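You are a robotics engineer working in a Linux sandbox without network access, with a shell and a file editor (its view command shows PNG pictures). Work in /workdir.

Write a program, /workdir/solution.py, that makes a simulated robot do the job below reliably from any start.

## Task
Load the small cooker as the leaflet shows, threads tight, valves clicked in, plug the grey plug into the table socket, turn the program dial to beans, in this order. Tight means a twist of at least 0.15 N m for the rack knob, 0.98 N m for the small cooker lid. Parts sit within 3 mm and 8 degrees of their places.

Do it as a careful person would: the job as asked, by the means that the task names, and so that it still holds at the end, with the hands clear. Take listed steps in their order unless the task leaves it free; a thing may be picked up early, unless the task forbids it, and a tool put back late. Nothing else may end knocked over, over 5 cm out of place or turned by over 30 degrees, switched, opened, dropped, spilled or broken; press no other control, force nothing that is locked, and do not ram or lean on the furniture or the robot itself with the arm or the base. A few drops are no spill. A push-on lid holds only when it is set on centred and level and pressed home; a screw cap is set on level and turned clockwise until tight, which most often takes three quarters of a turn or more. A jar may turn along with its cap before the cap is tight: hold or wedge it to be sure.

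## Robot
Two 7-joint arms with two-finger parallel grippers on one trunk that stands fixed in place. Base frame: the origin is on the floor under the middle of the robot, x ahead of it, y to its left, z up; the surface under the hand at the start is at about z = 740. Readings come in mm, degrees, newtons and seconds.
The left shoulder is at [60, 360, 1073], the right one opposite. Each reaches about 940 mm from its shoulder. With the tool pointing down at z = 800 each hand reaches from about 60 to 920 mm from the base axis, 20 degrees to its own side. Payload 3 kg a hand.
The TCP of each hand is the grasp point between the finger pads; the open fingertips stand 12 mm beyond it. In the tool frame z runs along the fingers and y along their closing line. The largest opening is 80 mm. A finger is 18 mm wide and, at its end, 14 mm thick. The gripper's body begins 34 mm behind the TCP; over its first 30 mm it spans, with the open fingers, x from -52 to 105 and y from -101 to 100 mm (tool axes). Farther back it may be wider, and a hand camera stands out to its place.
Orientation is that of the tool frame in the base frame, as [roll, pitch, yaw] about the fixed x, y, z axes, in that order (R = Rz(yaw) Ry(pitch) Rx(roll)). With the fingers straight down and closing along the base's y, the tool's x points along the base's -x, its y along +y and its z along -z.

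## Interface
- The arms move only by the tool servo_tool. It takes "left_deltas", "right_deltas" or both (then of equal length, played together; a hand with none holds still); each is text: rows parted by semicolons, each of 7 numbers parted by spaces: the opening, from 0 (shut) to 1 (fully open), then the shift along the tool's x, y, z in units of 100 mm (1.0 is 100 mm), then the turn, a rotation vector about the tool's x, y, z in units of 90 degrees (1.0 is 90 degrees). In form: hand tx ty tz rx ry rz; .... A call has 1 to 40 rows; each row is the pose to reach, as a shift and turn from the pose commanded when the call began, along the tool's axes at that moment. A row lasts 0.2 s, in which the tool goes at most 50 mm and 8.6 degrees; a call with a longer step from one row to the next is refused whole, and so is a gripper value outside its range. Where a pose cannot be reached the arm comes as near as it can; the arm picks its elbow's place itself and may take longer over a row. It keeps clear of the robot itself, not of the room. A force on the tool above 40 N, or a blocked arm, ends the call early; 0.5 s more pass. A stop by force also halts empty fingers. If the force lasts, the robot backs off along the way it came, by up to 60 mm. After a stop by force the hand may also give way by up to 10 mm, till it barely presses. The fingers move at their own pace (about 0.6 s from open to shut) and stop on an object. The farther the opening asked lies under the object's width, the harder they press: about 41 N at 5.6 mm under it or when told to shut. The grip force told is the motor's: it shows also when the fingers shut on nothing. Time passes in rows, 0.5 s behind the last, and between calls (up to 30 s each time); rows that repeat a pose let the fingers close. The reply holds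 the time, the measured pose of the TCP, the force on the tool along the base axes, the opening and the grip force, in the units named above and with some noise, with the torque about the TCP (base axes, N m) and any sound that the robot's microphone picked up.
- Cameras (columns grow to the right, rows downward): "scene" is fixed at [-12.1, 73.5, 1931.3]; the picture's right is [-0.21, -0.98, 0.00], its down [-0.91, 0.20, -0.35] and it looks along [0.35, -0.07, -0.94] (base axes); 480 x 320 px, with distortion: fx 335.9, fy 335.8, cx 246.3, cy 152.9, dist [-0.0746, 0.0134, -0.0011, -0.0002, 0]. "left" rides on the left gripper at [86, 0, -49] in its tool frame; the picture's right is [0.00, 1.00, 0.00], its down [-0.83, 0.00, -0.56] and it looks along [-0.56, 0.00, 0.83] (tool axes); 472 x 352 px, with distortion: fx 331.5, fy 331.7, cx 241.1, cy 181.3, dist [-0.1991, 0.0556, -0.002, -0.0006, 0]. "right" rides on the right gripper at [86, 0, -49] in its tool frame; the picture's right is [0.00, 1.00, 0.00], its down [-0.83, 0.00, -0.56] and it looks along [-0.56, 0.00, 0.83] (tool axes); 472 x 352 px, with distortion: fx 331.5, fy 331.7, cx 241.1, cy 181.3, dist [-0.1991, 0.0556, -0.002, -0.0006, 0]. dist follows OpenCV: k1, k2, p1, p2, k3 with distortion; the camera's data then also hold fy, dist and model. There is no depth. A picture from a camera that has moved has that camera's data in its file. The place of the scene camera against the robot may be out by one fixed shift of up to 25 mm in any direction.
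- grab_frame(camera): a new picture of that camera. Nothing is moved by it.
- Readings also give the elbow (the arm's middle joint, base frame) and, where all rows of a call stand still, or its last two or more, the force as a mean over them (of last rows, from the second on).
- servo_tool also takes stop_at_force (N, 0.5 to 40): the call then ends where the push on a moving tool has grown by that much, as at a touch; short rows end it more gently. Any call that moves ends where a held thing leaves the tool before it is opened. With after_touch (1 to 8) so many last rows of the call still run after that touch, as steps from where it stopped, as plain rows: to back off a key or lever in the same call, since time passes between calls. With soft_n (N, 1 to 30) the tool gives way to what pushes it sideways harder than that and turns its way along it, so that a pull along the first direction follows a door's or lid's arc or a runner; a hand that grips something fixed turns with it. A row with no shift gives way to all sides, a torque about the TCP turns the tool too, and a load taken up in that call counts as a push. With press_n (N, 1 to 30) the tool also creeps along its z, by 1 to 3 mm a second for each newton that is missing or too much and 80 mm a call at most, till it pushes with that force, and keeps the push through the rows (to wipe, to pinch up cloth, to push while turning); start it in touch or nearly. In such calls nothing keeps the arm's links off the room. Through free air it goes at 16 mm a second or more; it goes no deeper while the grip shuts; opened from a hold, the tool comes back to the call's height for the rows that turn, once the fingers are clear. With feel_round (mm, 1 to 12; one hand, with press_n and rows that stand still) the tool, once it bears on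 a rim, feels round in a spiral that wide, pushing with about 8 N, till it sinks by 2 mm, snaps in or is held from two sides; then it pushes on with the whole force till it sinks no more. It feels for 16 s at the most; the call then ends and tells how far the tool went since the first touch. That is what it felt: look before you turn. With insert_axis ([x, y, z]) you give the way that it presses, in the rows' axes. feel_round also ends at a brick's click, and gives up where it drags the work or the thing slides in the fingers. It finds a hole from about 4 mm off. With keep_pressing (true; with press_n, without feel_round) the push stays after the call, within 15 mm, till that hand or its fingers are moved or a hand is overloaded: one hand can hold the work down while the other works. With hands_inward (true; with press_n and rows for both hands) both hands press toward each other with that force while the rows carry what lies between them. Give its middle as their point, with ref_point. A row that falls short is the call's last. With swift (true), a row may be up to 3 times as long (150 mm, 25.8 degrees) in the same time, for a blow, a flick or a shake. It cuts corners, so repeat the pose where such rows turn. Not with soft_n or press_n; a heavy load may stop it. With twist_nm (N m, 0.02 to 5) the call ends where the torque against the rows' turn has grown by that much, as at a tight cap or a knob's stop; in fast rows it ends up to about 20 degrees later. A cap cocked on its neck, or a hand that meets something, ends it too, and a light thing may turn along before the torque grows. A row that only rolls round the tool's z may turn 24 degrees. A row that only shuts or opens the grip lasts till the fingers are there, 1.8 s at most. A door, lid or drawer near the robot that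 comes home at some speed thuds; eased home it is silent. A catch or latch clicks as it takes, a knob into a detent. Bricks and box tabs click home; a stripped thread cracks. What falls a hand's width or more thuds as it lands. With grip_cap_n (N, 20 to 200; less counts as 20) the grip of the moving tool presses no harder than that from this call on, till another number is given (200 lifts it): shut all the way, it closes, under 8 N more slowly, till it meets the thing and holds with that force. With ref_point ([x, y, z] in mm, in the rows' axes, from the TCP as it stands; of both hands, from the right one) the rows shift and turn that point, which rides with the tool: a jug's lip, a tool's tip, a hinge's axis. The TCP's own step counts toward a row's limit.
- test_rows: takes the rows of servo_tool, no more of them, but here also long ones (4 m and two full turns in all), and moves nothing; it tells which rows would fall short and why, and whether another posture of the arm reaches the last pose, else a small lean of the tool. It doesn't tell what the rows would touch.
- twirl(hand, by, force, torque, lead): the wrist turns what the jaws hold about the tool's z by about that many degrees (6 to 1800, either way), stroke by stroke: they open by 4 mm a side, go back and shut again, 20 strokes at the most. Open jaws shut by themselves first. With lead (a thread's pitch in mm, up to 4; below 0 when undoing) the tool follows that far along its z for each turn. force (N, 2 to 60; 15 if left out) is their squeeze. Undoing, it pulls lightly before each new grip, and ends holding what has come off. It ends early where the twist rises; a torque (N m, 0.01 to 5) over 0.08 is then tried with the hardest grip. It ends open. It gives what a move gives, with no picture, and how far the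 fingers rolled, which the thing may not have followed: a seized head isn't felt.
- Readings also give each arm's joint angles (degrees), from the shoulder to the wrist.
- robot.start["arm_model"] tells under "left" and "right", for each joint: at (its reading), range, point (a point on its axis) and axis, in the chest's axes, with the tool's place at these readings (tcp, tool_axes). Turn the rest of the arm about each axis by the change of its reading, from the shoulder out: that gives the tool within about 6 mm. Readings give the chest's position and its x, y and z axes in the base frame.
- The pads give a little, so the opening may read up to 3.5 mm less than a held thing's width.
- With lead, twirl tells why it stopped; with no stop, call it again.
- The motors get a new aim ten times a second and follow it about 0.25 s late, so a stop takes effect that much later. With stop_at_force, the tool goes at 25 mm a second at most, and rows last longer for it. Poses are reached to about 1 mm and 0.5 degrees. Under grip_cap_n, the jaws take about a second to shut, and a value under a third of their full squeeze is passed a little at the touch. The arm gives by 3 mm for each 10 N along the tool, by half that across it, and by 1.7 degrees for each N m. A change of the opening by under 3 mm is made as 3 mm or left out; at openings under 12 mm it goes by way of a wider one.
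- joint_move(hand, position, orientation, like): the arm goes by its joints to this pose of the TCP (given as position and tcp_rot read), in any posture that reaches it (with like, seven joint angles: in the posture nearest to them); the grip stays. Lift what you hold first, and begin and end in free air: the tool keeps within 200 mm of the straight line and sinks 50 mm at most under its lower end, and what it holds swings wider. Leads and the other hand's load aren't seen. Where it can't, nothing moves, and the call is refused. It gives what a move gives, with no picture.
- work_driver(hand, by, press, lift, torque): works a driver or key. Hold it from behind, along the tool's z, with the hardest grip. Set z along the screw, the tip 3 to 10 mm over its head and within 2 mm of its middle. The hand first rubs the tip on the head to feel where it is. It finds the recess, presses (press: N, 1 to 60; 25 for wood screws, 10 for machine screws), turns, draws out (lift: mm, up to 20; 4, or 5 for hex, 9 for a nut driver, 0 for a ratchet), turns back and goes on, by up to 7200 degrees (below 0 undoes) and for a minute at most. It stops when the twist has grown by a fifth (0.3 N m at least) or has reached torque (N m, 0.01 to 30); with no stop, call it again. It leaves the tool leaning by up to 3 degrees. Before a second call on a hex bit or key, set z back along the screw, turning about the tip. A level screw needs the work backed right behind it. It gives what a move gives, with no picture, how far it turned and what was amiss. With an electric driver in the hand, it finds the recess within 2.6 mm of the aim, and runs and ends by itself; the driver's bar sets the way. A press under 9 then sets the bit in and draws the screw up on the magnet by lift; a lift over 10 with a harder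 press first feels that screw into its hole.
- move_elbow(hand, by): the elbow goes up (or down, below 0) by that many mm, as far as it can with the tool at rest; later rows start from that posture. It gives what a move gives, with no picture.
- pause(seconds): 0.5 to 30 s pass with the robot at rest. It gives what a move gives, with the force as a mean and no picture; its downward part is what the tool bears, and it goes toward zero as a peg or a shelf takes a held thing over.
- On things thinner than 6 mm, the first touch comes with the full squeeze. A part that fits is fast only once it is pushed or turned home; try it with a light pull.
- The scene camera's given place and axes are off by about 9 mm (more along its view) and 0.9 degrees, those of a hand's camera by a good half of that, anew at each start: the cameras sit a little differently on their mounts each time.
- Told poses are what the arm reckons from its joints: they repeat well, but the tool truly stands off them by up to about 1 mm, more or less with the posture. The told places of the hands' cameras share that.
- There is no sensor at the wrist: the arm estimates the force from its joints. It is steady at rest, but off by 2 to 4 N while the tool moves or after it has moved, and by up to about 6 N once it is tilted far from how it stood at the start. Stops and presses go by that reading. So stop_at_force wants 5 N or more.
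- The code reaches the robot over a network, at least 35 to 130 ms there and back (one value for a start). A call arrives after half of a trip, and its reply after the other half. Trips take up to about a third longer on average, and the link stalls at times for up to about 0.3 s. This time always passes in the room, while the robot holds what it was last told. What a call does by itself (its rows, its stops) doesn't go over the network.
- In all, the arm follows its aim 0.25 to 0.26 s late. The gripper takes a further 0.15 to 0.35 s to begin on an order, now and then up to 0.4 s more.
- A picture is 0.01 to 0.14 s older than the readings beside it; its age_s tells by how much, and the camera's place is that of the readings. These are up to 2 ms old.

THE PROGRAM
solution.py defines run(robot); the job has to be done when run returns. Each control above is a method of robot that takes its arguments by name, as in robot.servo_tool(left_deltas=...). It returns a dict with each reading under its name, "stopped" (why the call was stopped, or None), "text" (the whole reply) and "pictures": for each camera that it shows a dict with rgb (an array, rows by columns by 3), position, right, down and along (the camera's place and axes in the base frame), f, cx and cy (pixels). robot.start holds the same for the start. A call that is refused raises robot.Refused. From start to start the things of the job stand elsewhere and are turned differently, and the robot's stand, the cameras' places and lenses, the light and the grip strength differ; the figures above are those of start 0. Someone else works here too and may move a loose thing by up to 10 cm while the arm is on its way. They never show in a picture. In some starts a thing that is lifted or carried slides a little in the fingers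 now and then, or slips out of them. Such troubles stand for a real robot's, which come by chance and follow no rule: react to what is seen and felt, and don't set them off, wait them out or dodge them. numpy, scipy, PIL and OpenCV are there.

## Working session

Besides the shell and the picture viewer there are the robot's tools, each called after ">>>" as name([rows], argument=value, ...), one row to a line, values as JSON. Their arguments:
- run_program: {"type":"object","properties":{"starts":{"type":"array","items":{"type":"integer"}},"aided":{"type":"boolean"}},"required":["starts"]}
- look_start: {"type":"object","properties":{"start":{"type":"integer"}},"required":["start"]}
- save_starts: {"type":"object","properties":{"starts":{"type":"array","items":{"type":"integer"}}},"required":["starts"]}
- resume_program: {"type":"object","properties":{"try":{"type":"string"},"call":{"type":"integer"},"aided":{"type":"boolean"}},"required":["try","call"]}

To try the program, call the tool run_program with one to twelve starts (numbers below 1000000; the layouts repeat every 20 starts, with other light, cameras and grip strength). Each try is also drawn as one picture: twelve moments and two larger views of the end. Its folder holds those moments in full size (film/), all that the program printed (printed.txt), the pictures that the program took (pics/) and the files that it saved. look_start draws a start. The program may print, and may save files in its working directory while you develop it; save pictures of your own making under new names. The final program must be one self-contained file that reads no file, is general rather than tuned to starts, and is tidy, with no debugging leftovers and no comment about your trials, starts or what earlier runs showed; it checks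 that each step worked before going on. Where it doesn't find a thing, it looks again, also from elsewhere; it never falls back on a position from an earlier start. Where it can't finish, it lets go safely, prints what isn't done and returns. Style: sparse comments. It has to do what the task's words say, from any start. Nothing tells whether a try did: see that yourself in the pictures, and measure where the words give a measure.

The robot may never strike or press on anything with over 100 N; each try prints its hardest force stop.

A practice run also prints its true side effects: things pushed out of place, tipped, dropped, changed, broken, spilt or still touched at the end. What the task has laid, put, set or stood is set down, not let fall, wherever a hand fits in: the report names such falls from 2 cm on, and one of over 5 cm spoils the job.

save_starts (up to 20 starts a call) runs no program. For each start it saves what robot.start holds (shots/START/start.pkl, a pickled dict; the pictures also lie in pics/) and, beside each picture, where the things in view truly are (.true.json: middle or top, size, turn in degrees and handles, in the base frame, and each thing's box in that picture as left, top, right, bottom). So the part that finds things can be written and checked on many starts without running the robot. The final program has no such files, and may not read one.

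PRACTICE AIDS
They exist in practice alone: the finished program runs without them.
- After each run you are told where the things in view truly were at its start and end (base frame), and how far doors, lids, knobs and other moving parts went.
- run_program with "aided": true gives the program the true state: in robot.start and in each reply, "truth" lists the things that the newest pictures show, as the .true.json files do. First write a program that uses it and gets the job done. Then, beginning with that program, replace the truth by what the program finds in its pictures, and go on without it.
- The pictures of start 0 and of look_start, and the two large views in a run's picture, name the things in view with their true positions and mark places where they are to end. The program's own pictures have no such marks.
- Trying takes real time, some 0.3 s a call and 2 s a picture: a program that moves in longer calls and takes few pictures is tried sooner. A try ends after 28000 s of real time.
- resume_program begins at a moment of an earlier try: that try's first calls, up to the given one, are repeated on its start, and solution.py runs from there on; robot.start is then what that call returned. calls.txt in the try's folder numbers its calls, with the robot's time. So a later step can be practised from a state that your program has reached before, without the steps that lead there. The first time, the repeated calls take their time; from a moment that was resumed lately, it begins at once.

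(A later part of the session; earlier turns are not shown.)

```bash
cd /workdir; export OMP_NUM_THREADS=1 OPENBLAS_NUM_THREADS=1; python - <<'E'
import cv2,numpy as np
L=[]
import glob
for r,n in (('031_start1210',409),):
    im=cv2.imread(f'runs/{r}/pics/{n}_right.png')[::-1,::-1]
    L.append(cv2.resize(im[80:260,160:340],None,fx=5,fy=5,interpolation=cv2.INTER_CUBIC))
cv2.imwrite('tmp/m.png',np.hstack(L))
E
sed -n 344,365p runs/031_start1210/calls.txt; cat dev/hooks.py | head -80; cat src/c_models.py
```

```text
344 796.8 s grab_frame
345 797.5 s test_rows
346 801.9 s servo_tool
347 801.9 s grab_frame
348 803.4 s servo_tool
349 806.5 s servo_tool
350 808.1 s servo_tool
351 810.0 s servo_tool
352 810.5 s test_rows
353 817.2 s servo_tool
354 818.2 s servo_tool
355 819.1 s servo_tool
356 820.1 s servo_tool
357 822.5 s servo_tool
358 825.6 s servo_tool
359 826.9 s servo_tool
360 828.7 s servo_tool
361 829.0 s test_rows
362 833.4 s servo_tool
363 833.4 s grab_frame
364 833.7 s test_rows
365 837.9 s servo_tool


# ---------------- dev hooks (logging only: the truth is written to the log and never used)
import pickle, time, traceback
np.set_printoptions(precision=1, suppress=True, linewidth=200)
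NAMES = {'small cooker': 'cooker', 'small inner pot': 'pot', 'pan rack': 'rack', 'rack knob': 'knob', 'small cooker lid': 'lid', 'rice spoon': 'spoon', 'grey plug': 'plug', 'table socket': 'socket', 'pin block': 'block', 'program dial': 'dial'}
TRUTH = {}; LOG = []; NCALL = [0]; DEV = {'step': 'start', 'fresh': set()}
def note_truth(reply):
    for t in reply.get('truth') or []: TRUTH[NAMES.get(t['name'], t['name'])] = t
def true_pose(name):
    t = TRUTH[name]; c = vec(*t['centre']); yaw = t.get('yaw', 0); foot = shift(c[0], c[1], t.get('foot_top_z', [0])[0])
    lying = turn(y=-90)
    if name == 'cooker': return shift(2, 2) @ foot @ turn(z=yaw + 90)
    if name == 'dial': return shift(c[0] + 7, c[1], 827) @ turn(x=t.get('now', 0) - 120)
    if name in ('leaflet', 'block'): return shift(c[0], c[1], TABLE)
    if name == 'socket': return shift(c[0] - 11.5, c[1], TABLE)
    if name == 'plug': return foot @ turn(z=yaw + 90) @ shift(7.5)
    if name == 'spoon' and t['tilt'] > 60: return shift(*c) @ turn(z=yaw + 90) @ lying @ shift(z=-85)
    if name == 'float valve' and t['tilt'] > 60: return shift(*c) @ turn(z=yaw + 180) @ lying @ shift(z=-12)
    return foot @ turn(z=yaw)
def say(*a):
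    print(*a, file=DEV['log'], flush=True)
def versus(name, T):
    if name not in DEV['fresh'] or T is None or name == 'leaflet': return 'at %s yaw %.0f' % (place_of(T), bearing(T[:3, 0])) if T is not None else ''
    t = TRUTH[name]; R = true_pose(name); m = vec(0, 0, {'float valve': 12, 'spoon': 85}.get(name, 0))
    axis = 2 if lean_of(T) > 45 else 0
    return 'at %s err %s yaw %.1f/%.0f tilt %.1f/%s' % (place_of(T), carry(T, m) - carry(R, m), bearing(T[:3, axis]), bearing(R[:3, axis]), lean_of(T), t.get('tilt'))
_call = Link.call
def call(self, control, **a):
    NCALL[0] += 1; side = a.get('hand') or a.get('camera') or ('left' if 'left_deltas' in a else 'right')
    try: r = _call(self, control, **a)
    except Failed as e: say('#%d' % NCALL[0], side[0], e); raise
    if control == 'grab_frame':
        note_truth(r); DEV['fresh'] = {NAMES.get(t['name'], t['name']) for t in r.get('truth') or []}; DEV['shot'] = r
    elif control == 'test_rows':
        if 'short' in r['text']: say('#%d test' % NCALL[0], side[0], r['text'][r['text'].find('('):][:150])
    else:
        extra = [l for l in r['text'].split('\n') if l and not l.startswith(('left', 'right', 'chest', 'time_s'))]
        say('#%d t%.0f %s %s %s p%s r%s F%s M%s gap %s q%s %s' % (NCALL[0], r['time_s'], control[:6], side[0], {k: v for k, v in a.items() if not k.endswith('deltas') and k not in ('hand', 'position', 'orientation', 'like', 'insert_axis')} or '', r[side + '_position'], r[side + '_tcp_rot'], r[side + '_contact_force'], r[side + '_moment'], r[side + '_finger_gap'], np.round(r[side + '_joint angles']).astype(int).tolist(), ' | '.join(extra)))
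    return r
Link.call = call
def hook(cls, name):
    def deco(f):
        old = getattr(cls, name); setattr(cls, name, lambda self, *a, **k: f(old, self, *a, **k))
    return deco
@hook(Sight, 'look')
def _(old, s, arm):
    p = old(s, arm); r = DEV['shot']; p.file = name = '%03d_%s' % (NCALL[0], DEV['step'][:5].strip())
    pickle.dump(dict(pic=r['pictures'][arm.side], pose=arm.pose, gap=arm.gap, truth=r.get('truth'), side=arm.side, world=dict(s.world), error=s.cameras[arm].error.copy(), load=arm.load, in_hand=arm.in_hand), open(name + '.pkl', 'wb'))
    say('   look', name, arm.side[0]); return p
@hook(Sight, 'survey')
def _(old, s):
    t = time.time(); c = time.process_time(); old(s); DEV['fresh'] = set(TRUTH)
    say('SURVEY real %.0f cpu %.0f' % (time.time() - t, time.process_time() - c), [c.error for c in s.cameras.values()], 'missing', [k for k in HABITS if k not in s.world])
    for k in HABITS:
        if k in s.world: say('   ', k, versus(k, s.world[k]))
    pickle.dump((dict(s.world), s.outline), open('survey.pkl', 'wb'))
@hook(Sight, 'refit')
def _(old, s, pictures, name, T, *a):
    r = old(s, pictures, name, T, *a); F = s.world[name] if r else T
    say('   REFIT', name, r, 'rate %.2f share %.2f moved %s' % (agreement(pictures, name, F, s.world), max([p.features(name, F, s.world)[2] for p in pictures] + [0]), place_of(F) - place_of(T)), versus(name, F)); return r
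_locate = locate
def locate(pictures, name, *a, **k):
    r = _locate(pictures, name, *a, **k); say('   LOCATE', name, '%.2f' % r[0], versus(name, r[1]) if DEV['step'] != 'survey' else ''); return r
@hook(Sight, 'search')
def _(old, s, name, near=None):
    say('SEARCH', name, near); old(s, name, near)
@hook(Sight, 'dial_angle')
def _(old, s, p):
    a = old(s, p); say('   DIAL %.1f rate %.2f' % (a, agreement([p], 'dial', s.world['dial'], s.world)), TRUTH.get('dial', {}).get('now')); return a
@hook(Handler, 'take')
def _(old, s, name, p):
    say('PLAN', name, p.arm.side, '%.1f' % p.cost, place_of(p.take), place_of(p.leave), round(180 - lean_of(p.take))); r = old(s, name, p)
    if not r: say('TAKE FAILED')
    return r
_init = Failed.__init__
def _finit(s, *a):
    _init(s, *a)
    if 'log' in DEV: say('FAILURE', *a); print('retry', DEV['step'], *a)
Failed.__init__ = _finit


CLOSE, FAR = 1, -1
COLOURS = ('any', 'red', 'blue', 'yellow', 'wood', 'white', 'grey', 'dark', 'plain')


class Model:
    """What a thing looks like: points on its edges, each between two faces, and points on its coloured faces."""

    def __init__(self, *pieces):
        (self.points, self.tangents, self.left, self.right, self.sharp, self.sight,
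         self.spots, self.normals, self.colours) = (np.concatenate(column) for column in zip(*pieces))
        self.middle = (self.points.min(0) + self.points.max(0)) / 2
        self.size = norm(self.points - self.middle).max()

    def seen_from(self, eye):
        """Which edge points lie on the outline or on a plain crease, and which spots face the eye."""
        view = unit(eye - self.points)
        a, b = (view * self.left).sum(1), (view * self.right).sum(1)
        edges = ((a * b < 0) | self.sharp & (np.minimum(a, b) > .15)) & (np.abs((view * self.tangents).sum(1)) < .88)
        edges &= self.sight * (300 - norm(eye - self.middle)) >= 0
        return edges, (unit(eye - self.spots) * self.normals).sum(1) > .3


def loft(loops, colour='any', pitch=3.0, frame=np.eye(4), sharp=55, caps=(0, 1), sight=0):
    """The skin over closed loops that run anticlockwise, from the bottom up. An end without a cap has no edge;
    sight is CLOSE or FAR for a piece that looks so from there alone."""
    loops = list(carry(frame, np.array(loops, float)))
    middles = [np.tile(loop.mean(0), (len(loop), 1)) for loop in (loops[0], loops[-1])]
    a = np.array(middles[:1] * caps[0] + loops + middles[1:] * caps[1])
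    b = np.roll(a, -1, 1)
    normals = unit(np.cross(b[1:] - a[:-1], a[1:] - b[:-1]))
    start, end, left, right = (np.vstack([p.reshape(-1, 3), q.reshape(-1, 3)]) for p, q in [
        (a[1:-1], a[:-1]), (b[1:-1], a[1:]), (normals[:-1], np.roll(normals, 1, 1)), (normals[1:], normals)])
    bend = (left * right).sum(1)
    counts = np.floor(norm(end - start) / pitch + np.arange(len(start)) * .618 % 1).astype(int) * (bend < .9999)
    i = np.repeat(np.arange(len(start)), counts)
    along = (np.concatenate([np.arange(n) for n in counts]) + .5) / counts[i]
    points = start[i] + (end - start)[i] * along[:, None]

    area = np.cumsum(norm(np.cross(b[1:] - a[:-1], a[1:] - b[:-1])).ravel() / 2)
    k = np.arange(.5, area[-1] / (2.5 * pitch) ** 2 * (colour != 'any'))
    j = np.searchsorted(area, k * (2.5 * pitch) ** 2)
    u, v = (.15 + .7 * (k * f % 1)[:, None] for f in (.755, .57))
    low, high = (p.reshape(-1, 3)[j] * (1 - u) + q.reshape(-1, 3)[j] * u for p, q in [(a[:-1], b[:-1]), (a[1:], b[1:])])
    return (points, unit(end - start)[i], left[i], right[i], bend[i] < np.cos(np.radians(sharp)),
            np.full(len(i), sight),
            low * (1 - v) + high * v, normals.reshape(-1, 3)[j], np.full(len(j), COLOURS.index(colour)))


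def lathe(profile, *style, **options):
    a = np.linspace(0, 2 * np.pi, int(24 + max(r for r, _ in profile) / 2), endpoint=False)
    return loft([np.c_[r * np.cos(a), r * np.sin(a), z + 0 * a] for r, z in profile], *style, **options)


def oblong(x, y, z, radius=0.0):
    """A level loop round a rectangle, with its corners rounded."""
    corners = [(x[1] - radius, y[1] - radius), (x[0] + radius, y[1] - radius),
               (x[0] + radius, y[0] + radius), (x[1] - radius, y[0] + radius)]
    return [(cx + radius * np.cos(a), cy + radius * np.sin(a), z) for i, (cx, cy) in enumerate(corners)
            for a in np.radians(90 * i + np.linspace(0, 90, 4 if radius else 1))]


def brick(x, y, z, *style, radius=0.0, **options):
    """A box with all its edges rounded."""
    steps = [(1 - np.sin(a), 1 - np.cos(a)) for a in np.radians([0, 45, 90])] if radius else [(0, 0)]
    levels = [(radius * d, z[0] + radius * h) for d, h in steps]
    levels += [(radius * d, z[1] - radius * h) for d, h in steps[::-1]]
    return loft([oblong((x[0] + d, x[1] - d), (y[0] + d, y[1] - d), h, radius and radius - d + .01) for d, h in levels],
                *style, **options)


def patch(x, y, *style, **options):
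    return loft([oblong(x, y, -.1), oblong(x, y, 0)], *style, **options)


def disc(radius, *style, **options):
    return lathe([(radius, -.1), (radius, 0)], *style, **options)


def holder(frame, x, y, depth):
    inner = both(x - 2), both(y - 2)
    return loft([oblong(both(x), both(y), -depth), oblong(both(x), both(y), 0), oblong(*inner, 0), oblong(*inner, -1)],
                'dark', 3, frame, caps=(1, 0))


def pan(colour, filling):
    return Model(lathe([(79.4, 5), (81.9, 42), (80.1, 42), (79.1, 30)], colour, 5, caps=OPEN),
                 lathe([(13.6, 28), (13.6, 41), (12.6, 42), (6.4, 42), (6.4, 41)], colour, 2.5, caps=OPEN, sharp=40),
                 lathe([(70, 26), (25, 26)], filling, 8, caps=OPEN))


def cap(colour, radius, height):
    return Model(lathe([(radius - .5, 0), (radius, .5), (radius, height - 2.6), (radius - .8, height - .8),
                        (radius - 2.6, height)], colour, 2))


OPEN = (0, 0)
FACING = turn(y=-90) @ turn(z=-90)
MODELS = {
    'cooker': Model(
        lathe([(114.4, 160), (114.4, 184.8), (97.1, 184.8), (94, 177)], 'dark', 6, caps=OPEN),
        *[brick((116, 138.4), both(26.2), (167.2, 177.3), 'dark', 4, frame=turn(z=a), radius=2) for a in (65, -115)],
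        patch(both(50.4), (43, 156), 'plain', 5, shift(-119.2) @ FACING),
        holder(SPOON_HOLDER, 4.8, 29, 47.4), holder(CUP_HOLDER, 23.2, 13.8, 22.7)),
    'dial': Model(brick(both(4.7), both(17.5), (8, 22), 'dark', 2, frame=FACING, radius=1.5),
                  patch(both(1.8), (1.9, 16.1), 'white', .8, FACING @ shift(z=22.2))),
    'leaflet': Model(patch(both(213), (0, 332), 'plain', 10, LEAFLET @ FACING),
                     patch(both(229), (143, 157), 'any', 10, shift(-96) @ FACING),
                     *[patch((y - 7, y + 7), (0, 143), 'wood', 3, shift(-88) @ FACING) for y in both(215)]),
    'socket': Model(
        patch(both(42), (5.8, 88), 'white', 4, FACING), disc(25.6, 'any', 4, FACING @ shift(0, 46.4)),
        brick((10.7, 53.3), both(45.5), (3, 93), 'white', 5, radius=2),
        *[patch((x - 1.4, x + 1.4), (46.7, 54.1), 'any', 1, FACING, sight=CLOSE) for x in both(6.2)],
        disc(2.4, 'any', 1, FACING @ shift(0, 38.4), sight=CLOSE)),
    'block': Model(brick(both(18), both(18), (0, 15.5), 'wood', 2.5), disc(3.9, 'any', 2, shift(z=15.5))),
    'pot': Model(lathe([(99, 138.4), (100.1, 138.9), (100.1, 139.6), (91, 139.6), (91, 134)], 'plain', 6, caps=OPEN),
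                 lathe([(93.4, 15), (93.4, 125)], 'any', 8, caps=OPEN)),
    'rack': Model(
        lathe([(69.4, 15.2), (70.4, 15.2), (70.4, 15.5), (61.6, 15.5), (61.6, 15.2), (62.6, 15.2)],
              'plain', 5, caps=OPEN),
        *[brick((14, 58), both(4.2), (15.2, 15.5), 'plain', 4, frame=turn(z=a)) for a in (0, 120, 240)],
        lathe([(5.8, 25), (5.8, 96.8), (3.1, 96.8)], 'any', 3, caps=OPEN), lathe([(3.1, 99), (3.1, 110)], 'any', 1.5)),
    'bean pan': pan('blue', 'dark'),
    'rice pan': pan('yellow', 'any'),
    'knob': cap('red', 15.3, 22),
    'lid': Model(
        lathe([(111.4, 0), (114.4, 0), (114.8, 24), (110.8, 31), (100, 40), (60, 46)], 'dark', 6),
        lathe([(11.3, -10), (11.3, 0), (3.5, 0), (3.5, -1)], 'plain', 1.2, FLOAT_SEAT, caps=OPEN),
        lathe([(4, -11), (4, 0)], 'any', 1.2, STEAM_PIN),
        lathe([(9.2, -38), (9.2, 38)], 'any', 5, LID_HANDLE @ turn(y=90), caps=OPEN)),
    'steam valve': cap('grey', 13.5, 24),
    'float valve': Model(lathe([(2.2, 0), (2.9, .7), (2.9, 9.9)], 'plain', 1.2, caps=(1, 0)),
                         lathe([(6.5, 10.9), (6.5, 22.9), (5.8, 23.6)], 'red', 1.5)),
    'drip cup': Model(loft([oblong(both(x), both(y), z, radius) for x, y, z, radius in [
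        (19.8, 11.8, 0, 1.8), (19.8, 11.3, 42.9, 1.8), (19.3, 10.9, 42.9, 1), (19.3, 10.9, 41, 1)]],
        'plain', 2.5, caps=(1, 0))),
    'spoon': Model(loft([oblong(both(x), both(y), z, 1.5) for x, y, z in [
        (2, 13.2, 0), (2, 19.8, 3.5), (2, 25.4, 11), (2, 25.4, 54), (6.7, 8.8, 73.5), (6.7, 8.8, 168.6)]], 'white', 3)),
    'plug': Model(
        brick((-27.4, 0), both(13.4), (0, 24.2), 'plain', 2, radius=3.4, sight=CLOSE),
        patch((-26.8, -.6), both(13), 'any', 2, shift(z=23), sight=FAR),
        *[brick((2, 15.9), (y - .75, y + .75), (12.4, 21.2), 'any', 2.5) for y in both(6.4)],
        lathe([(2.3, 2), (2.3, 19.8)], 'any', 2, shift(z=4.1) @ turn(y=90), sight=CLOSE),
        lathe([(6, 28), (4.5, 39)], 'plain', 2, shift(z=12) @ turn(y=-90), caps=OPEN)),
}
```

View /workdir/tmp/m.png

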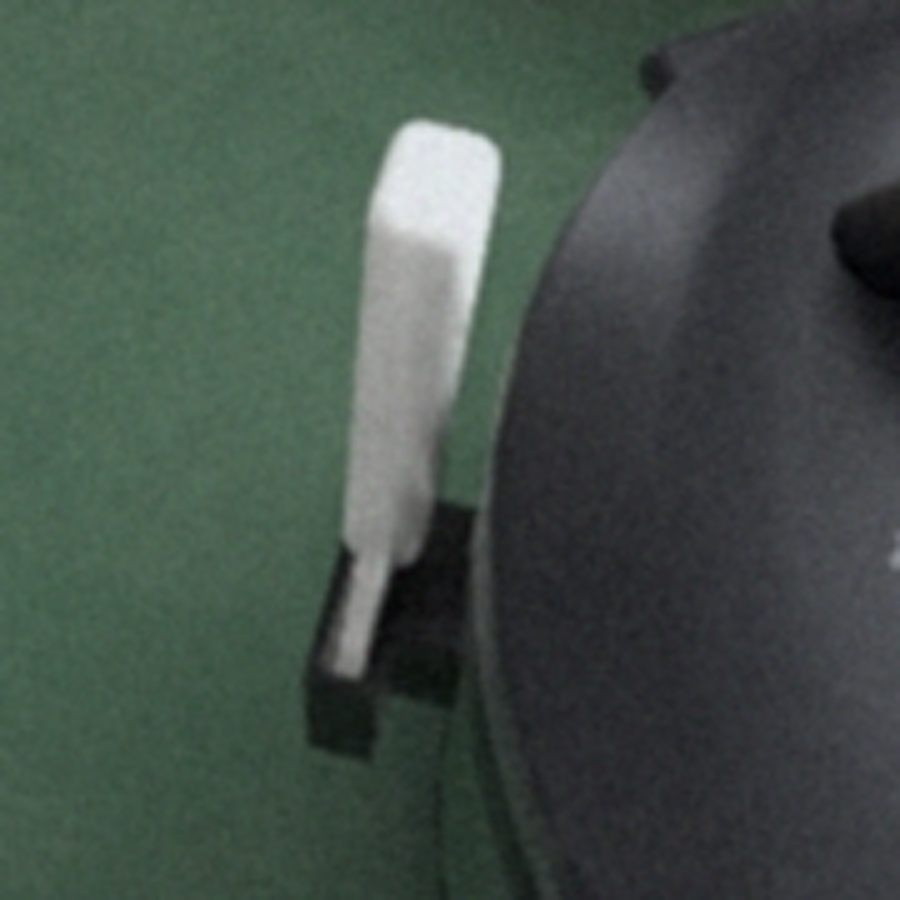

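```bash
cd /workdir; cat > solution.py <<'E'
import pickle
def run(robot):
    r = robot.grab_frame(camera='right')
    for t in r.get('truth') or []:
        print(t)
    pickle.dump(r, open('shot.pkl', 'wb'))
    for i in range(2):
        robot.pause(seconds=20)
        r = robot.grab_frame(camera='right')
        for t in r.get('truth') or []:
            if 'spoon' in t['name']: print(t)
E
```

```text
(no output)
```

>>> resume_program(try="031_start1210", call=363, aided=true)

```text
start 1210: the program ran to its end; ended at 875 s after 5 calls; force stops 0; side effects: none; picture: runs/033_start1210/film.png
truly, at the start (base frame, mm): small inner pot middle [701.0, 232.0, 810.0], turned -89.0 degrees; pan rack middle [395.0, 171.0, 796.0], turned -106.0 degrees; bean pan middle [656.0, 464.0, 761.0], turned -124.0 degrees; rice pan middle [419.0, 387.0, 761.0], turned -4.0 degrees; drip cup middle [422.0, -60.0, 761.0], turned 172.0 degrees; rice spoon middle [478.0, -604.0, 747.0], turned -86.0 degrees; rack knob middle [407.0, -204.0, 751.0], turned 127.0 degrees; small cooker lid middle [447.0, -385.0, 786.0], turned 6.0 degrees; steam valve middle [418.0, 3.0, 752.0], turned 47.0 degrees; float valve middle [510.0, 139.0, 747.0], turned -178.0 degrees; grey plug middle [685.0, -494.0, 752.0], turned -90.0 degrees; table socket middle [792.0, -494.0, 787.0], turned -90.0 degrees; program dial middle [463.0, -74.0, 827.0], turned to 0.0 degrees (shut 0.0, open 210.0); small cooker middle [588.0, -76.0, 832.0], turned -90.0 degrees; leaflet middle [878.0, -74.0, 1033.0], turned -90.0 degrees; small cooker cord middle [677.0, -324.0, 748.0]
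truly, at the end (base frame, mm): small inner pot middle [590.0, -74.0, 870.0], turned -91.0 degrees; bean pan middle [590.0, -74.0, 840.0], turned -114.0 degrees; drip cup middle [652.0, -191.0, 876.0], turned -152.0 degrees; rice spoon middle [528.0, 41.0, 910.0], turned 28.0 degrees; small cooker lid middle [590.0, -74.0, 972.0], turned -90.0 degrees; steam valve middle [646.0, -110.0, 986.0], turned -89.0 degrees; float valve middle [646.0, -34.0, 984.0], turned 61.0 degrees; grey plug middle [685.0, -494.0, 752.0], turned -90.0 degrees; table socket middle [792.0, -494.0, 787.0], turned -90.0 degrees; program dial middle [463.0, -74.0, 827.0], turned to 0.0 degrees (shut 0.0, open 210.0); small cooker middle [588.0, -76.0, 832.0], turned -90.0 degrees; pin block middle [370.0, -109.0, 748.0], turned -90.0 degrees; leaflet middle [878.0, -74.0, 1033.0], turned -90.0 degrees
truly, parts that move: program dial turns from 0 (shut) to 210 (open) degrees: 0 at the start, 0 to 0 on the way, 0 at the end
0, 940.0]}
{'name': 'pan rack', 'centre': [589.0, -74.0, 859.0], 'size': [140.0, 140.0, 112.0], 'yaw': -83.0, 'tilt': 0, 'foot_top_z': [803.0, 915.0]}
{'name': 'bean pan', 'centre': [590.0, -74.0, 840.0], 'size': [164.0, 164.0, 42.0], 'yaw': -114.0, 'tilt': 0, 'foot_top_z': [819.0, 861.0]}
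{'name': 'rice pan', 'centre': [588.0, -73.0, 882.0], 'size': [164.0, 164.0, 42.0], 'yaw': 10.0, 'tilt': 0, 'foot_top_z': [861.0, 903.0]}
{'name': 'drip cup', 'centre': [652.0, -191.0, 876.0], 'size': [40.0, 24.0, 42.0], 'yaw': -152.0, 'tilt': 0, 'foot_top_z': [855.0, 897.0]}
{'name': 'rice spoon', 'centre': [528.0, 41.0, 910.0], 'size': [50.0, 14.0, 170.0], 'yaw': 28.0, 'tilt': 2, 'foot_top_z': [825.0, 995.0]}
{'name': 'rack knob', 'centre': [589.0, -74.0, 914.0], 'size': [30.0, 30.0, 22.0], 'yaw': 122.0, 'tilt': 0, 'foot_top_z': [903.0, 925.0]}
{'name': 'small cooker lid', 'centre': [590.0, -74.0, 972.0], 'size': [230.0, 230.0, 92.0], 'yaw': -90.0, 'tilt': 0, 'foot_top_z': [926.0, 1018.0], 'handles': [[578.0, -74.0, 1007.0]]}
{'name': 'steam valve', 'centre': [646.0, -110.0, 986.0], 'size': [27.0, 27.0, 24.0], 'yaw': -89.0, 'tilt': 0, 'foot_top_z': [974.0, 998.0]}
{'name': 'float valve', 'centre': [646.0, -34.0, 984.0], 'size': [14.0, 14.0, 24.0], 'yaw': 61.0, 'tilt': 0, 'foot_top_z': [972.0, 996.0]}
{'name': 'grey plug', 'centre': [685.0, -494.0, 752.0], 'size': [27.0, 24.0, 60.0], 'yaw': -90.0, 'tilt': 90, 'foot_top_z': [740.0, 764.0]}
{'name': 'table socket', 'centre': [792.0, -494.0, 787.0], 'size': [84.0, 84.0, 23.0], 'yaw': -90.0, 'tilt': 90, 'foot_top_z': [745.0, 829.0]}
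{'name': 'program dial', 'centre': [463.0, -74.0, 827.0], 'handles': [[457.0, -74.0, 827.0]], 'moves': 'turns', 'axis': [1.0, 0.0, 0.0], 'pivot': [470.0, -74.0, 827.0], 'now': 0.0, 'shut_open': [0.0, 210.0]}
{'name': 'small cooker', 'centre': [588.0, -76.0, 832.0], 'size': [281.0, 234.0, 185.0], 'yaw': -90.0, 'tilt': 0, 'foot_top_z': [740.0, 925.0]}
{'name': 'pin block', 'centre': [370.0, -109.0, 748.0], 'size': [36.0, 36.0, 16.0], 'yaw': -90.0, 'tilt': 0, 'foot_top_z': [740.0, 756.0]}
{'name': 'leaflet', 'centre': [878.0, -74.0, 1033.0], 'size': [420.0, 193.0, 265.0], 'yaw': -90.0, 'tilt': 0, 'foot_top_z': [900.0, 1165.0]}
{'name': 'rice spoon', 'centre': [528.0, 41.0, 910.0], 'size': [50.0, 14.0, 170.0], 'yaw': 28.0, 'tilt': 2, 'foot_top_z': [825.0, 995.0]}
{'name': 'rice spoon', 'centre': [528.0, 41.0, 910.0], 'size': [50.0, 14.0, 170.0], 'yaw': 28.0, 'tilt': 2, 'foot_top_z': [825.0, 995.0]}
```

```bash
cd /workdir; cp tmp/final_031.py solution.py; grep -n "SPOON_HOLDER =" src/*.py; cat src/d_plan.py
```

```text
src/a_geometry.py:175:SPOON_HOLDER = turn(z=118) @ shift(134.2, .3, 129.6)


class Grip:
    """A way to hold a part: the tool's pose in the part's frame, the opening before it and the width held, give or
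    take play."""

    def __init__(self, tool, opening, width, cost=0.0, play=2.5):
        self.tool, self.opening, self.width, self.cost, self.play = tool, opening, width, cost, play


def upright(height, opening, width, pitches=(0,), yaws=(0,)):
    return [Grip(shift(z=height + max(0, abs(pitch) - 35) * .3) @ pointing(yaw, pitch), opening, width, abs(pitch) / 10)
            for yaw in yaws for pitch in pitches]


def lying(length, opening, width):
    """Grips on a part that lies with its x up, leaning so that they also serve once it stands."""
    return [Grip(shift(9.3, 0, length) @ pointing(yaw, pitch), opening, width, cost)
            for yaw, pitch, cost in [(180, 55, 0), (180, 65, 2), (0, -62, 0), (0, -70, 2)]]


def from_above(length, opening, width, yaws, cost=0.0):
    """Grips on a part that lies with its x up and is to stay so."""
    return [Grip(shift(-7, 0, length) @ turn(y=90) @ turn(z=yaw) @ shift(-4 * np.sign(pitch), 0, 14.5 + abs(pitch) / 18)
                 @ pointing(0, pitch), opening, width, cost + abs(pitch) / 15)
            for yaw in yaws for pitch in (0, 25, 31, -20, -35, -50)]


def any_way_up(height, radius, opening, width, spin=0):
    """Grips on a part that stands on either end or lies with its x, turned by spin, up; the first two can tip it."""
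    ways = [(21 - radius, 23, 0, -57), (21 - radius, 23, 180, 34), (0, height - 5, 0, 0),
            (max(0, 17 - radius), height / 2, 0, -90), (max(0, 17 - radius), height / 2, 180, 90)]
    return [Grip(turn(z=spin) @ end @ shift(x, 0, z) @ pointing(yaw, pitch), opening, width)
            for end in (turn(), shift(z=height) @ turn(x=180)) for x, z, yaw, pitch in ways]


LEANS = (0, 15, -15, 28, -30, -45, -55)
GRIPS = {
    'pot': [Grip(shift(0, 92, 122) @ pointing(yaw), 40, 3.5) for yaw in (0, 180)],
    'rack': upright(105, 50, 11, yaws=range(0, 120, 20)),
    'bean pan': upright(45.5, 55, 25),
    'rice pan': upright(45.5, 55, 25),
    'knob': upright(17, 50, 29),
    'lid': [Grip(LID_HANDLE @ shift(z=3) @ pointing(yaw), 55, 17.5) for yaw in (0, 180)],
    'steam valve': upright(18, 48, 26, LEANS),
    'float valve': lying(22, 32, 12),
    'drip cup': upright(40, 58, 39.5, (0, 20, -20, 30, -30, 40, -40), (90, -90)),
    'spoon': lying(105, 36, 17),
    'plug': [Grip(shift(-16, 0, 18) @ pointing(yaw, pitch), 48, 26, cost)
             for yaw, pitch, cost in [(180, -35, 0), (0, 25, 3)]],
}
# Grips that only have to move a part across the table.
LOOSE_GRIPS = {
    'rack': upright(103, 50, 11, (0, 25, -25), range(0, 120, 30)),
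    'bean pan': upright(45.5, 55, 25, (0, 15, -15, -28)),
    'rice pan': upright(45.5, 55, 25, (0, 15, -15, -28)),
    'knob': upright(17, 50, 29, LEANS),
    'lid': [Grip(LID_HANDLE @ shift(z=3) @ pointing(yaw, pitch), 55, 17.5, abs(pitch) / 10)
            for yaw in (0, 180) for pitch in (0, 20, -20)],
    'steam valve': GRIPS['steam valve'],
    'float valve': from_above(17, 32, 12, (0, 180)) + from_above(12, 42, 22.5, (90, -90), 6)
    + from_above(18, 32, 14, (-15, 15, 165, 195), 4),
    'drip cup': upright(34, 58, 39.5, (0, 25, -25, -45), (90, -90)) + upright(34, 42, 23, (0, 25, -25, -45), (0, 180)),
    'spoon': from_above(92, 36, 17, (0, 180)),
}
TOPPLED_GRIPS = {
    'knob': any_way_up(22, 15.3, 50, 29),
    'steam valve': any_way_up(24, 13.5, 48, 26),
    'float valve': [Grip(HEADSTAND @ shift(5, 0, 16.5) @ pointing(*way), 32, 12) for way in [(180, 30), (0, -30)]],
    'drip cup': any_way_up(42, 19.8, 42, 23) + any_way_up(42, 11.7, 58, 39.5, 90),
}
LAID_OUT = {'float valve': headed((0, 90, -90, 180), on_side(6.5, 12)), 'spoon': headed((0, -45, 45), on_side(6.7, 85)),
            'drip cup': headed((0, 90)), 'lid': headed((-54, 36, 126, -144))}
ROUND = [turn(z=a) for a in range(0, 360, 15)]
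SYMMETRY = {'lid': [turn()], 'plug': [turn()], 'drip cup': [turn(), turn(z=180)], 'spoon': [turn(), turn(z=180)],
            'rack': [turn(), turn(z=120), turn(z=240)]}


def spins(name, T):
    """The poses in which the part looks as it does in T; one that lies keeps its x up."""
    return [T] if lies(T) else [T @ S for S in SYMMETRY.get(name, ROUND)]


def aligned(name, T, like):
    """T turned about the part's own axis, as far as the part's symmetry allows, to be nearest to like."""
    if name in SYMMETRY or lies(T):
        return min(spins(name, T), key=lambda other: norm(rotvec_of(inverse(like) @ other)))
    return T @ turn(z=bearing((inverse(T) @ like)[:3, 0]))


def is_large(name):
    return MODELS[name].size > 60


def hover_of(name):
    return 120 if is_large(name) else 70


class Errand:
    """Where a part may go and how it may be held, with the lift and the twist that the hand needs there."""

    def __init__(self, name, goals, grips, lift=50, twist=0):
        self.name, self.goals, self.grips, self.lift, self.twist = name, goals, grips, lift, twist


class Plan:
    """The arm and grip for an errand, with the tool's poses where it takes and leaves the part."""

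    def __init__(self, cost, arm, grip, take, leave):
        self.cost, self.arm, self.grip, self.take, self.leave = cost, arm, grip, take, leave
        self.path = None

    def paths(self, errand):
        height = max(self.take[2, 3] + 70, self.leave[2, 3] + errand.lift)
        lifted, over = (raised(T, height - T[2, 3]) for T in (self.take, self.leave))
        first = stations([backed(self.take, hover_of(errand.name)), self.take, lifted], 70)
        last = stations([over, self.leave, self.leave @ turn(z=errand.twist)])[1:]
        return [first + between(lifted, over, 130, 30, spin) + last for spin in whole_turns(lifted, over)]


def tool_costs(world, arm, name, poses, gap, way):
    """What it costs to bring the tool to each of the poses from way(pose)."""
    cost = np.maximum(0, [-arm.sign * T[1, 3] for T in poses]) / 40
    for points, scale in [(finger_points(gap), 5), (HAND, 5 if is_large(name) else 3)]:
        room = np.minimum(world.room_at(poses, points, [name], floor=15),
                          world.room_at([way(T, 30) for T in poses], points, [name]))
        cost += (np.maximum(0, 14 - room) / scale) ** 2 + 1000 * (room < 1)
    cost += 25 * (room < 5) * (way is backed) + 1000 * (World().room_at(poses, hand_points(gap)) < -1)
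    free = np.flatnonzero(cost < 1000)
    if len(free):
        cost[free] += arm.chain.best_postures(np.array([[way(poses[i], 70), poses[i]] for i in free]), world)[1]
    return cost


def make_plan(world, arms, errand, shunned=()):
    """The cheapest way to run the errand, or None; it keeps away from the grips of plans that went wrong."""
    name, plans = errand.name, []
    for arm, grip in itertools.product(arms, errand.grips):
        takes, leaves = ([T @ grip.tool for T in poses] for poses in (spins(name, world[name]), errand.goals))
        cost = tool_costs(world, arm, name, takes, grip.opening, backed)
        failed = [bad.take for bad in shunned if bad.arm is arm and norm((bad.take - takes[0])[:3, 3]) < 200]
        cost += [sum(8 + 17 * (apart(bad, T) < 45) for bad in failed) for T in takes]
        if cost.min() < 1000:
            cost = cost[:, None] + tool_costs(world, arm, name, leaves, grip.width + 10, raised) + grip.cost
            cost += np.array([[abs(heading_change(A, B)) for B in leaves] for A in takes]) / 90
            for i, j in zip(*np.unravel_index(np.argsort(cost, None)[:4], cost.shape)):
                plans.append(Plan(cost[i, j], arm, grip, takes[i], leaves[j]))
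    plans = sorted((plan for plan in plans if plan.cost < 1000), key=lambda plan: plan.cost)
    rated = []
    for arm in arms:
        own = [plan for plan in plans if plan.arm is arm][:10]
        options = [(plan, path) for plan in own for path in plan.paths(errand)]
        if options:
            strains = arm.chain.best_postures(padded([path for _, path in options]), world)[1]
            rated += [(plan.cost + strain + len(path) / 8, plan, path)
                      for (plan, path), strain in zip(options, strains)]
    cost, plan, path = min(rated, key=lambda option: option[0], default=(1000, None, None))
    if cost < 1000:
        plan.cost, plan.path = cost, path
        return plan


def makeshift_grips(world, arms, name):
    """The easiest of many grips from above, for a part that lies awkwardly and only has to come free."""
    T, rated = world[name], []
    for yaw in range(0, 360, 15):
        frame = shift(*middle_of(name, T)[:2]) @ turn(z=yaw + bearing(T[:3, 2 * lies(T)]))
        x, y, z = carry(inverse(frame) @ T, MODELS[name].points).T
        for along in np.linspace(x.min() + 3, x.max() - 3, 5):
            held, near = (np.abs(x - along) < reach for reach in (7, 12))
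            width = np.ptp(y[held])
            if np.ptp(y[near]) - 1 < width < 45:
                height = max(foot_of(name, T)[2] + 14.5, z[held].max() - 14)
                over = frame @ shift(along, y[held].min() + width / 2, height)
                tools = [over @ shift(-pitch / 8, 0, abs(pitch) / 18) @ pointing(0, pitch)
                         for pitch in (0, 15, 30, -20, -35, -50)]
                costs = np.min([tool_costs(world, arm, name, tools, width + 12, backed) for arm in arms], 0)
                grip = Grip(inverse(T) @ tools[costs.argmin()], width + 12, width,
                            abs(along) / 4 + width / 5, width * .6)
                rated.append((costs.min() + grip.cost, grip))
    return [grip for cost, grip in sorted(rated, key=lambda pair: pair[0])[:8] if cost < 1000]


def free_spots(world, outline, name, rest=None):
    """Poses for the part on open stretches of the table that are easy to reach, the best first."""
    cooker, size = place_of(world['cooker']), MODELS[name].size
    places = table_grid(30).reshape(-1, 3)
    off_cord = (places[:, 0] < cooker[0] - size) | (places[:, 1] > cooker[1] + 200)
    places = places[(inland(outline, places) > size + 30) & off_cord]
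    room = world.room(places[:, None] + np.outer((10, 60, 120, 180), UP), [name], floor=1000, far=250) - size
    reach = np.hypot(places[:, 0] - 60, np.abs(places[:, 1]) - 360)
    merit = np.minimum(room, 110) - norm(places - place_of(world[name])) / 12 - np.abs(reach - 480) / 4 \
        - np.maximum(0, np.abs(places[:, 1]) - 400) / 3
    spots = distinct([(m, shift(*place)) for m, place, r in zip(merit, places, room) if r > 25], 6, 80)
    rests = headed(range(0, 360, 45), rest) if rest is not None else LAID_OUT.get(name, [np.eye(4)])
    return [spot @ T for _, spot in spots for T in rests]


def way_out(world, arm):
    """Rows that lift the load, first sliding it aside if something hangs over it on the table."""
    start, points = arm.pose, arm.points()
    ways = [[start, raised(start, 60)], [start, backed(start, 60)]]
    for distance, heading in itertools.product((10, 20, 35, 50), range(0, 360, 30)):
        aside = shift(*carry(turn(z=heading), vec(distance, 0, 2))) @ start
        ways.append([aside, raised(aside, 60)])
    begun = min(2, world.room_at([start], points, floor=1000)[0] - 2.5)
    stand = World(leaflet=world['leaflet'])  # its place is known less well, so it gets a wider berth

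    def worth(way):
        slide, rise = (world.room_at(between(A, B, 8, 8), points, floor=1000).min() for A, B in zip([start] + way, way))
        rise = min(rise, stand.room_at(between(*way, 8, 8), points, floor=1000).min() - 16)
        return min(rise, 9) - norm(place_of(way[0]) - place_of(start)) / 8 - 100 * (slide < begun)

    first, second = max(ways, key=worth) if on_table(arm.load, arm.load_pose) and worth(ways[0]) < 9 else ways[0]
    return between(start, first, 8, 8) + [first] + between(first, second, 15, 8) + [second]
```

View /workdir/runs/033_start1210/film.png

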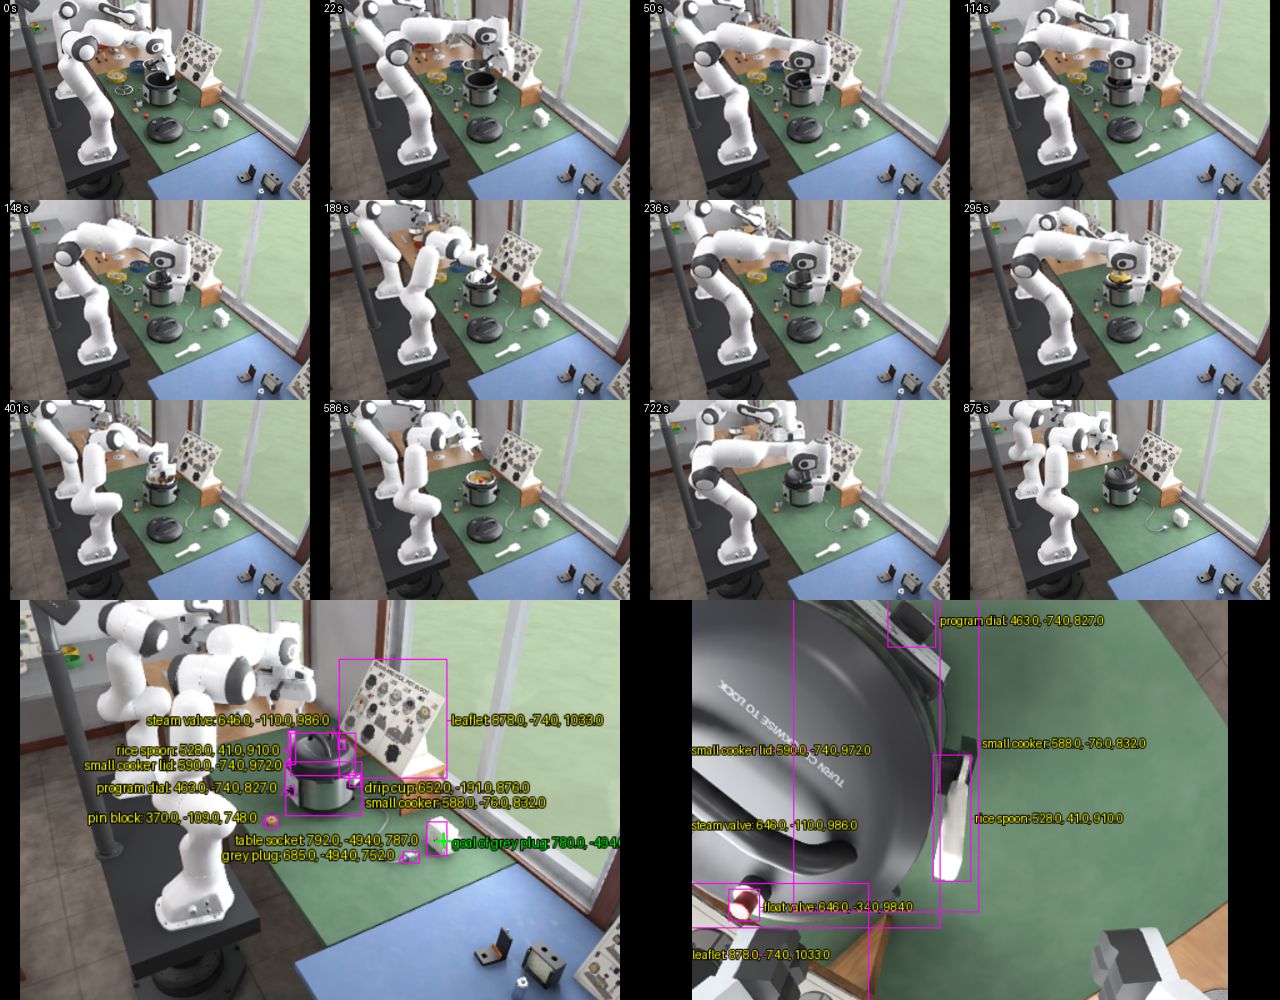

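```bash
cd /workdir; sed -n 80,200p dev/hooks.py; cat dev/t46.py dev/offline.py dev/build.sh dev/lg.sh; ls runs | tail -70 | tr '\n' ' '
```

```text
Failed.__init__ = _finit
@hook(Sight, 'gauge')
def _(old, s, arm, name):
    r = old(s, arm, name); names = sorted({'pot', name}); c = place_of(s.world['cooker']); t = place_of(true_pose('cooker')) if TRUTH else c
    say('   GAUGE', r, *['%s %s true %s' % (n, (place_of(s.world[n]) - c)[:2], (place_of(true_pose(n)) - t)[:2] if n in TRUTH else '') for n in names]); return r
@hook(Job, 'attempt')
def _(old, s, name, step):
    DEV['step'] = name; say('STEP', name, 'real %.0f cpu %.0f' % (time.time() - DEV['t0'], time.process_time())); old(s, name, step)
def run(robot):
    DEV['log'] = open('log.txt', 'w'); DEV['t0'] = time.time()
    try: Job(robot).run()
    except Exception: say(traceback.format_exc()); raise
    say('END real %.0f cpu %.0f' % (time.time() - DEV['t0'], time.process_time()))
_uneven = unevenness
def unevenness(picture, name, T):
    u = _uneven(picture, name, T); say('   UNEVEN %.2f' % u); return u
@hook(Sight, 'study')
def _(old, s, name, guess):
    r = old(s, name, guess); t = TRUTH.get(name, {})
    say('STUDY', name, r, *(['mid', middle_of(name, s.world[name]), 'lean %.0f axis %.0f' % (lean_of(s.world[name]), bearing(s.world[name][:3, 2]))] if r else []), 'true', t.get('centre'), t.get('yaw'), t.get('tilt')); return r
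@hook(Sight, 'sight_spoon')
def _(old, s, arm, goal):
    r = old(s, arm, goal); t = TRUTH.get('spoon')
    say('   SPOON', r, 'lean %.1f' % rotvec_of(inverse(goal) @ s.world['spoon'])[1], carry(inverse(goal), middle_of('spoon', s.world['spoon'])), 'true', *([carry(inverse(goal), vec(*t['centre'])), t['tilt']] if t else [])); return r
_propped = propped
def propped(*a):
    r = _propped(*a); say('   PROPPED %.2f lean %.0f' % (r[0], lean_of(r[1]))); return r
@hook(Handler, 'plucking')
def _(old, s, name):
    say('PLUCK', name); return old(s, name)
@hook(Sight, 'search_cooker')
def _(old, s, name, seat, h):
    r = old(s, name, seat, h); t = TRUTH.get(name, {})
    say('ONCOOKER', name, r, *(['mid', middle_of(name, s.world[name]), 'lean %.0f axis %.0f' % (lean_of(s.world[name]), bearing(s.world[name][:3, 2]))] if r else []), 'true', t.get('centre'), t.get('yaw'), t.get('tilt')); return r
exec(open('/workdir/dev/vlib.py').read())
import time; DEV["log"] = open("/dev/null", "w")
def pics(run, nums):
    out = []
    for n in nums:
        f = glob.glob('/workdir/runs/%s/%03d_*.pkl' % (run, n))[0]; o = pickle.load(open(f, 'rb'))
        cam = Camera(); cam.error = o['error']; cam.offset = nudge(o['error'])
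        p = load(f, {o['side']: cam}); out.append(p)
    return out, World(o['world']), pickle.load(open('/workdir/runs/%s/survey.pkl' % run, 'rb'))[1]
if __name__ == '__main__':
  L = []
  for run, nums, name, hs in [('026_start7', (674, 677, 680), 'float valve', (232, 233, 234, 236)), ('026_start3', (193, 197, 200), 'bean pan', (147, 175, 200)), ('026_start5', (306, 309, 312), 'bean pan', (147, 175, 200))]:
    P, w, outline = pics(run, nums); top = place_of(w['cooker']); items = []
    for h in hs:
        t = time.time(); r, T = locate(P, name, w, outline, top, h, FALLEN.get(name, ())); print(run, h, r, None if T is None else middle_of(name, T), time.time() - t)
        if T is not None:
            r, T = propped(P, name, T, w); print('   propped', r, middle_of(name, T), lean_of(T), time.time() - t); items = [(name, T)]
    L += [overlay(p, items, w, 1) for p in P]
  sheet(L, 3)
import os,sys,glob,json,pickle,time
os.chdir('/workdir/tmp')
exec(''.join(open(f).read() for f in sorted(glob.glob('/workdir/src/[a-z]_*.py')))+open('/workdir/dev/hooks.py').read())
class Fake:
    def __init__(s,n):
        s.start=pickle.load(open(f'/workdir/shots/{n}/start.pkl','rb'))
def layout(n):
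    TRUTH.clear()
    for f in glob.glob(f'/workdir/shots/{n}/**/*.true.json',recursive=True):
        d=json.load(open(f)); note_truth({'truth':d if isinstance(d,list) else d.get('things',d)})
    for f in glob.glob(f'/workdir/runs/009_start{n}/[LR]_*.pkl'): note_truth(pickle.load(open(f,'rb')))
    w=World({k:true_pose(k) for k in TRUTH if k in SHAPES}); c=w['cooker']; w['dial']=c@DIAL
    w.setdefault('leaflet',c@shift(288)); w.setdefault('socket',c@shift(190.5,-420)); w.setdefault('block',c@shift(-220,-35))
    link=Link(Fake(n)); return w,[Arm(link,s,w) for s in ('left','right')]
def describe(T):
    z=T[:3,2]; return 'p%s tilt %.0f to az %.0f, cam az %.0f z%.1f'%(place_of(T).round(),180-lean_of(T),bearing(z),bearing(T[:3,0]),T[2,0])
#!/bin/bash
cd /workdir; cat src/[a-z]_*.py "$@" > solution.py; python -m py_compile solution.py && wc -l solution.py
#!/bin/bash
sed -e 's/; the commanded pose.*//' -e 's/servo_ //' -e 's/the force on the tool changed by as much as was asked/FORCE/' -e "s/'insert_axis': \[[^]]*\]//" -e 's/, /,/g' -e 's/(\(left\|right\) hand)//' /workdir/runs/$1/log.txt | cut -c1-${2:-300}
024_start85 024_start86 024_start87 024_start88 024_start89 024_start90 024_start91 024_start92 024_start93 024_start94 025_start101 025_start85 025_start86 025_start87 025_start90 025_start94 025_start95 025_start96 025_start97 025_start98 026_start0 026_start1 026_start2 026_start3 026_start4 026_start5 026_start6 026_start7 027_start10 027_start11 027_start12 027_start13 027_start14 027_start15 027_start8 027_start9 028_start11 028_start16 028_start17 028_start18 028_start19 028_start2 029_start11 029_start16 029_start17 029_start18 029_start19 029_start2 030_start1200 030_start1201 030_start1202 030_start1203 030_start1204 030_start1205 030_start1206 030_start1207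 030_start1208 030_start1209 031_start1210 031_start1211 031_start1212 031_start1213 031_start1214 031_start1215 031_start1216 031_start1217 031_start1218 031_start1219 032_start1216 033_start1210 
```

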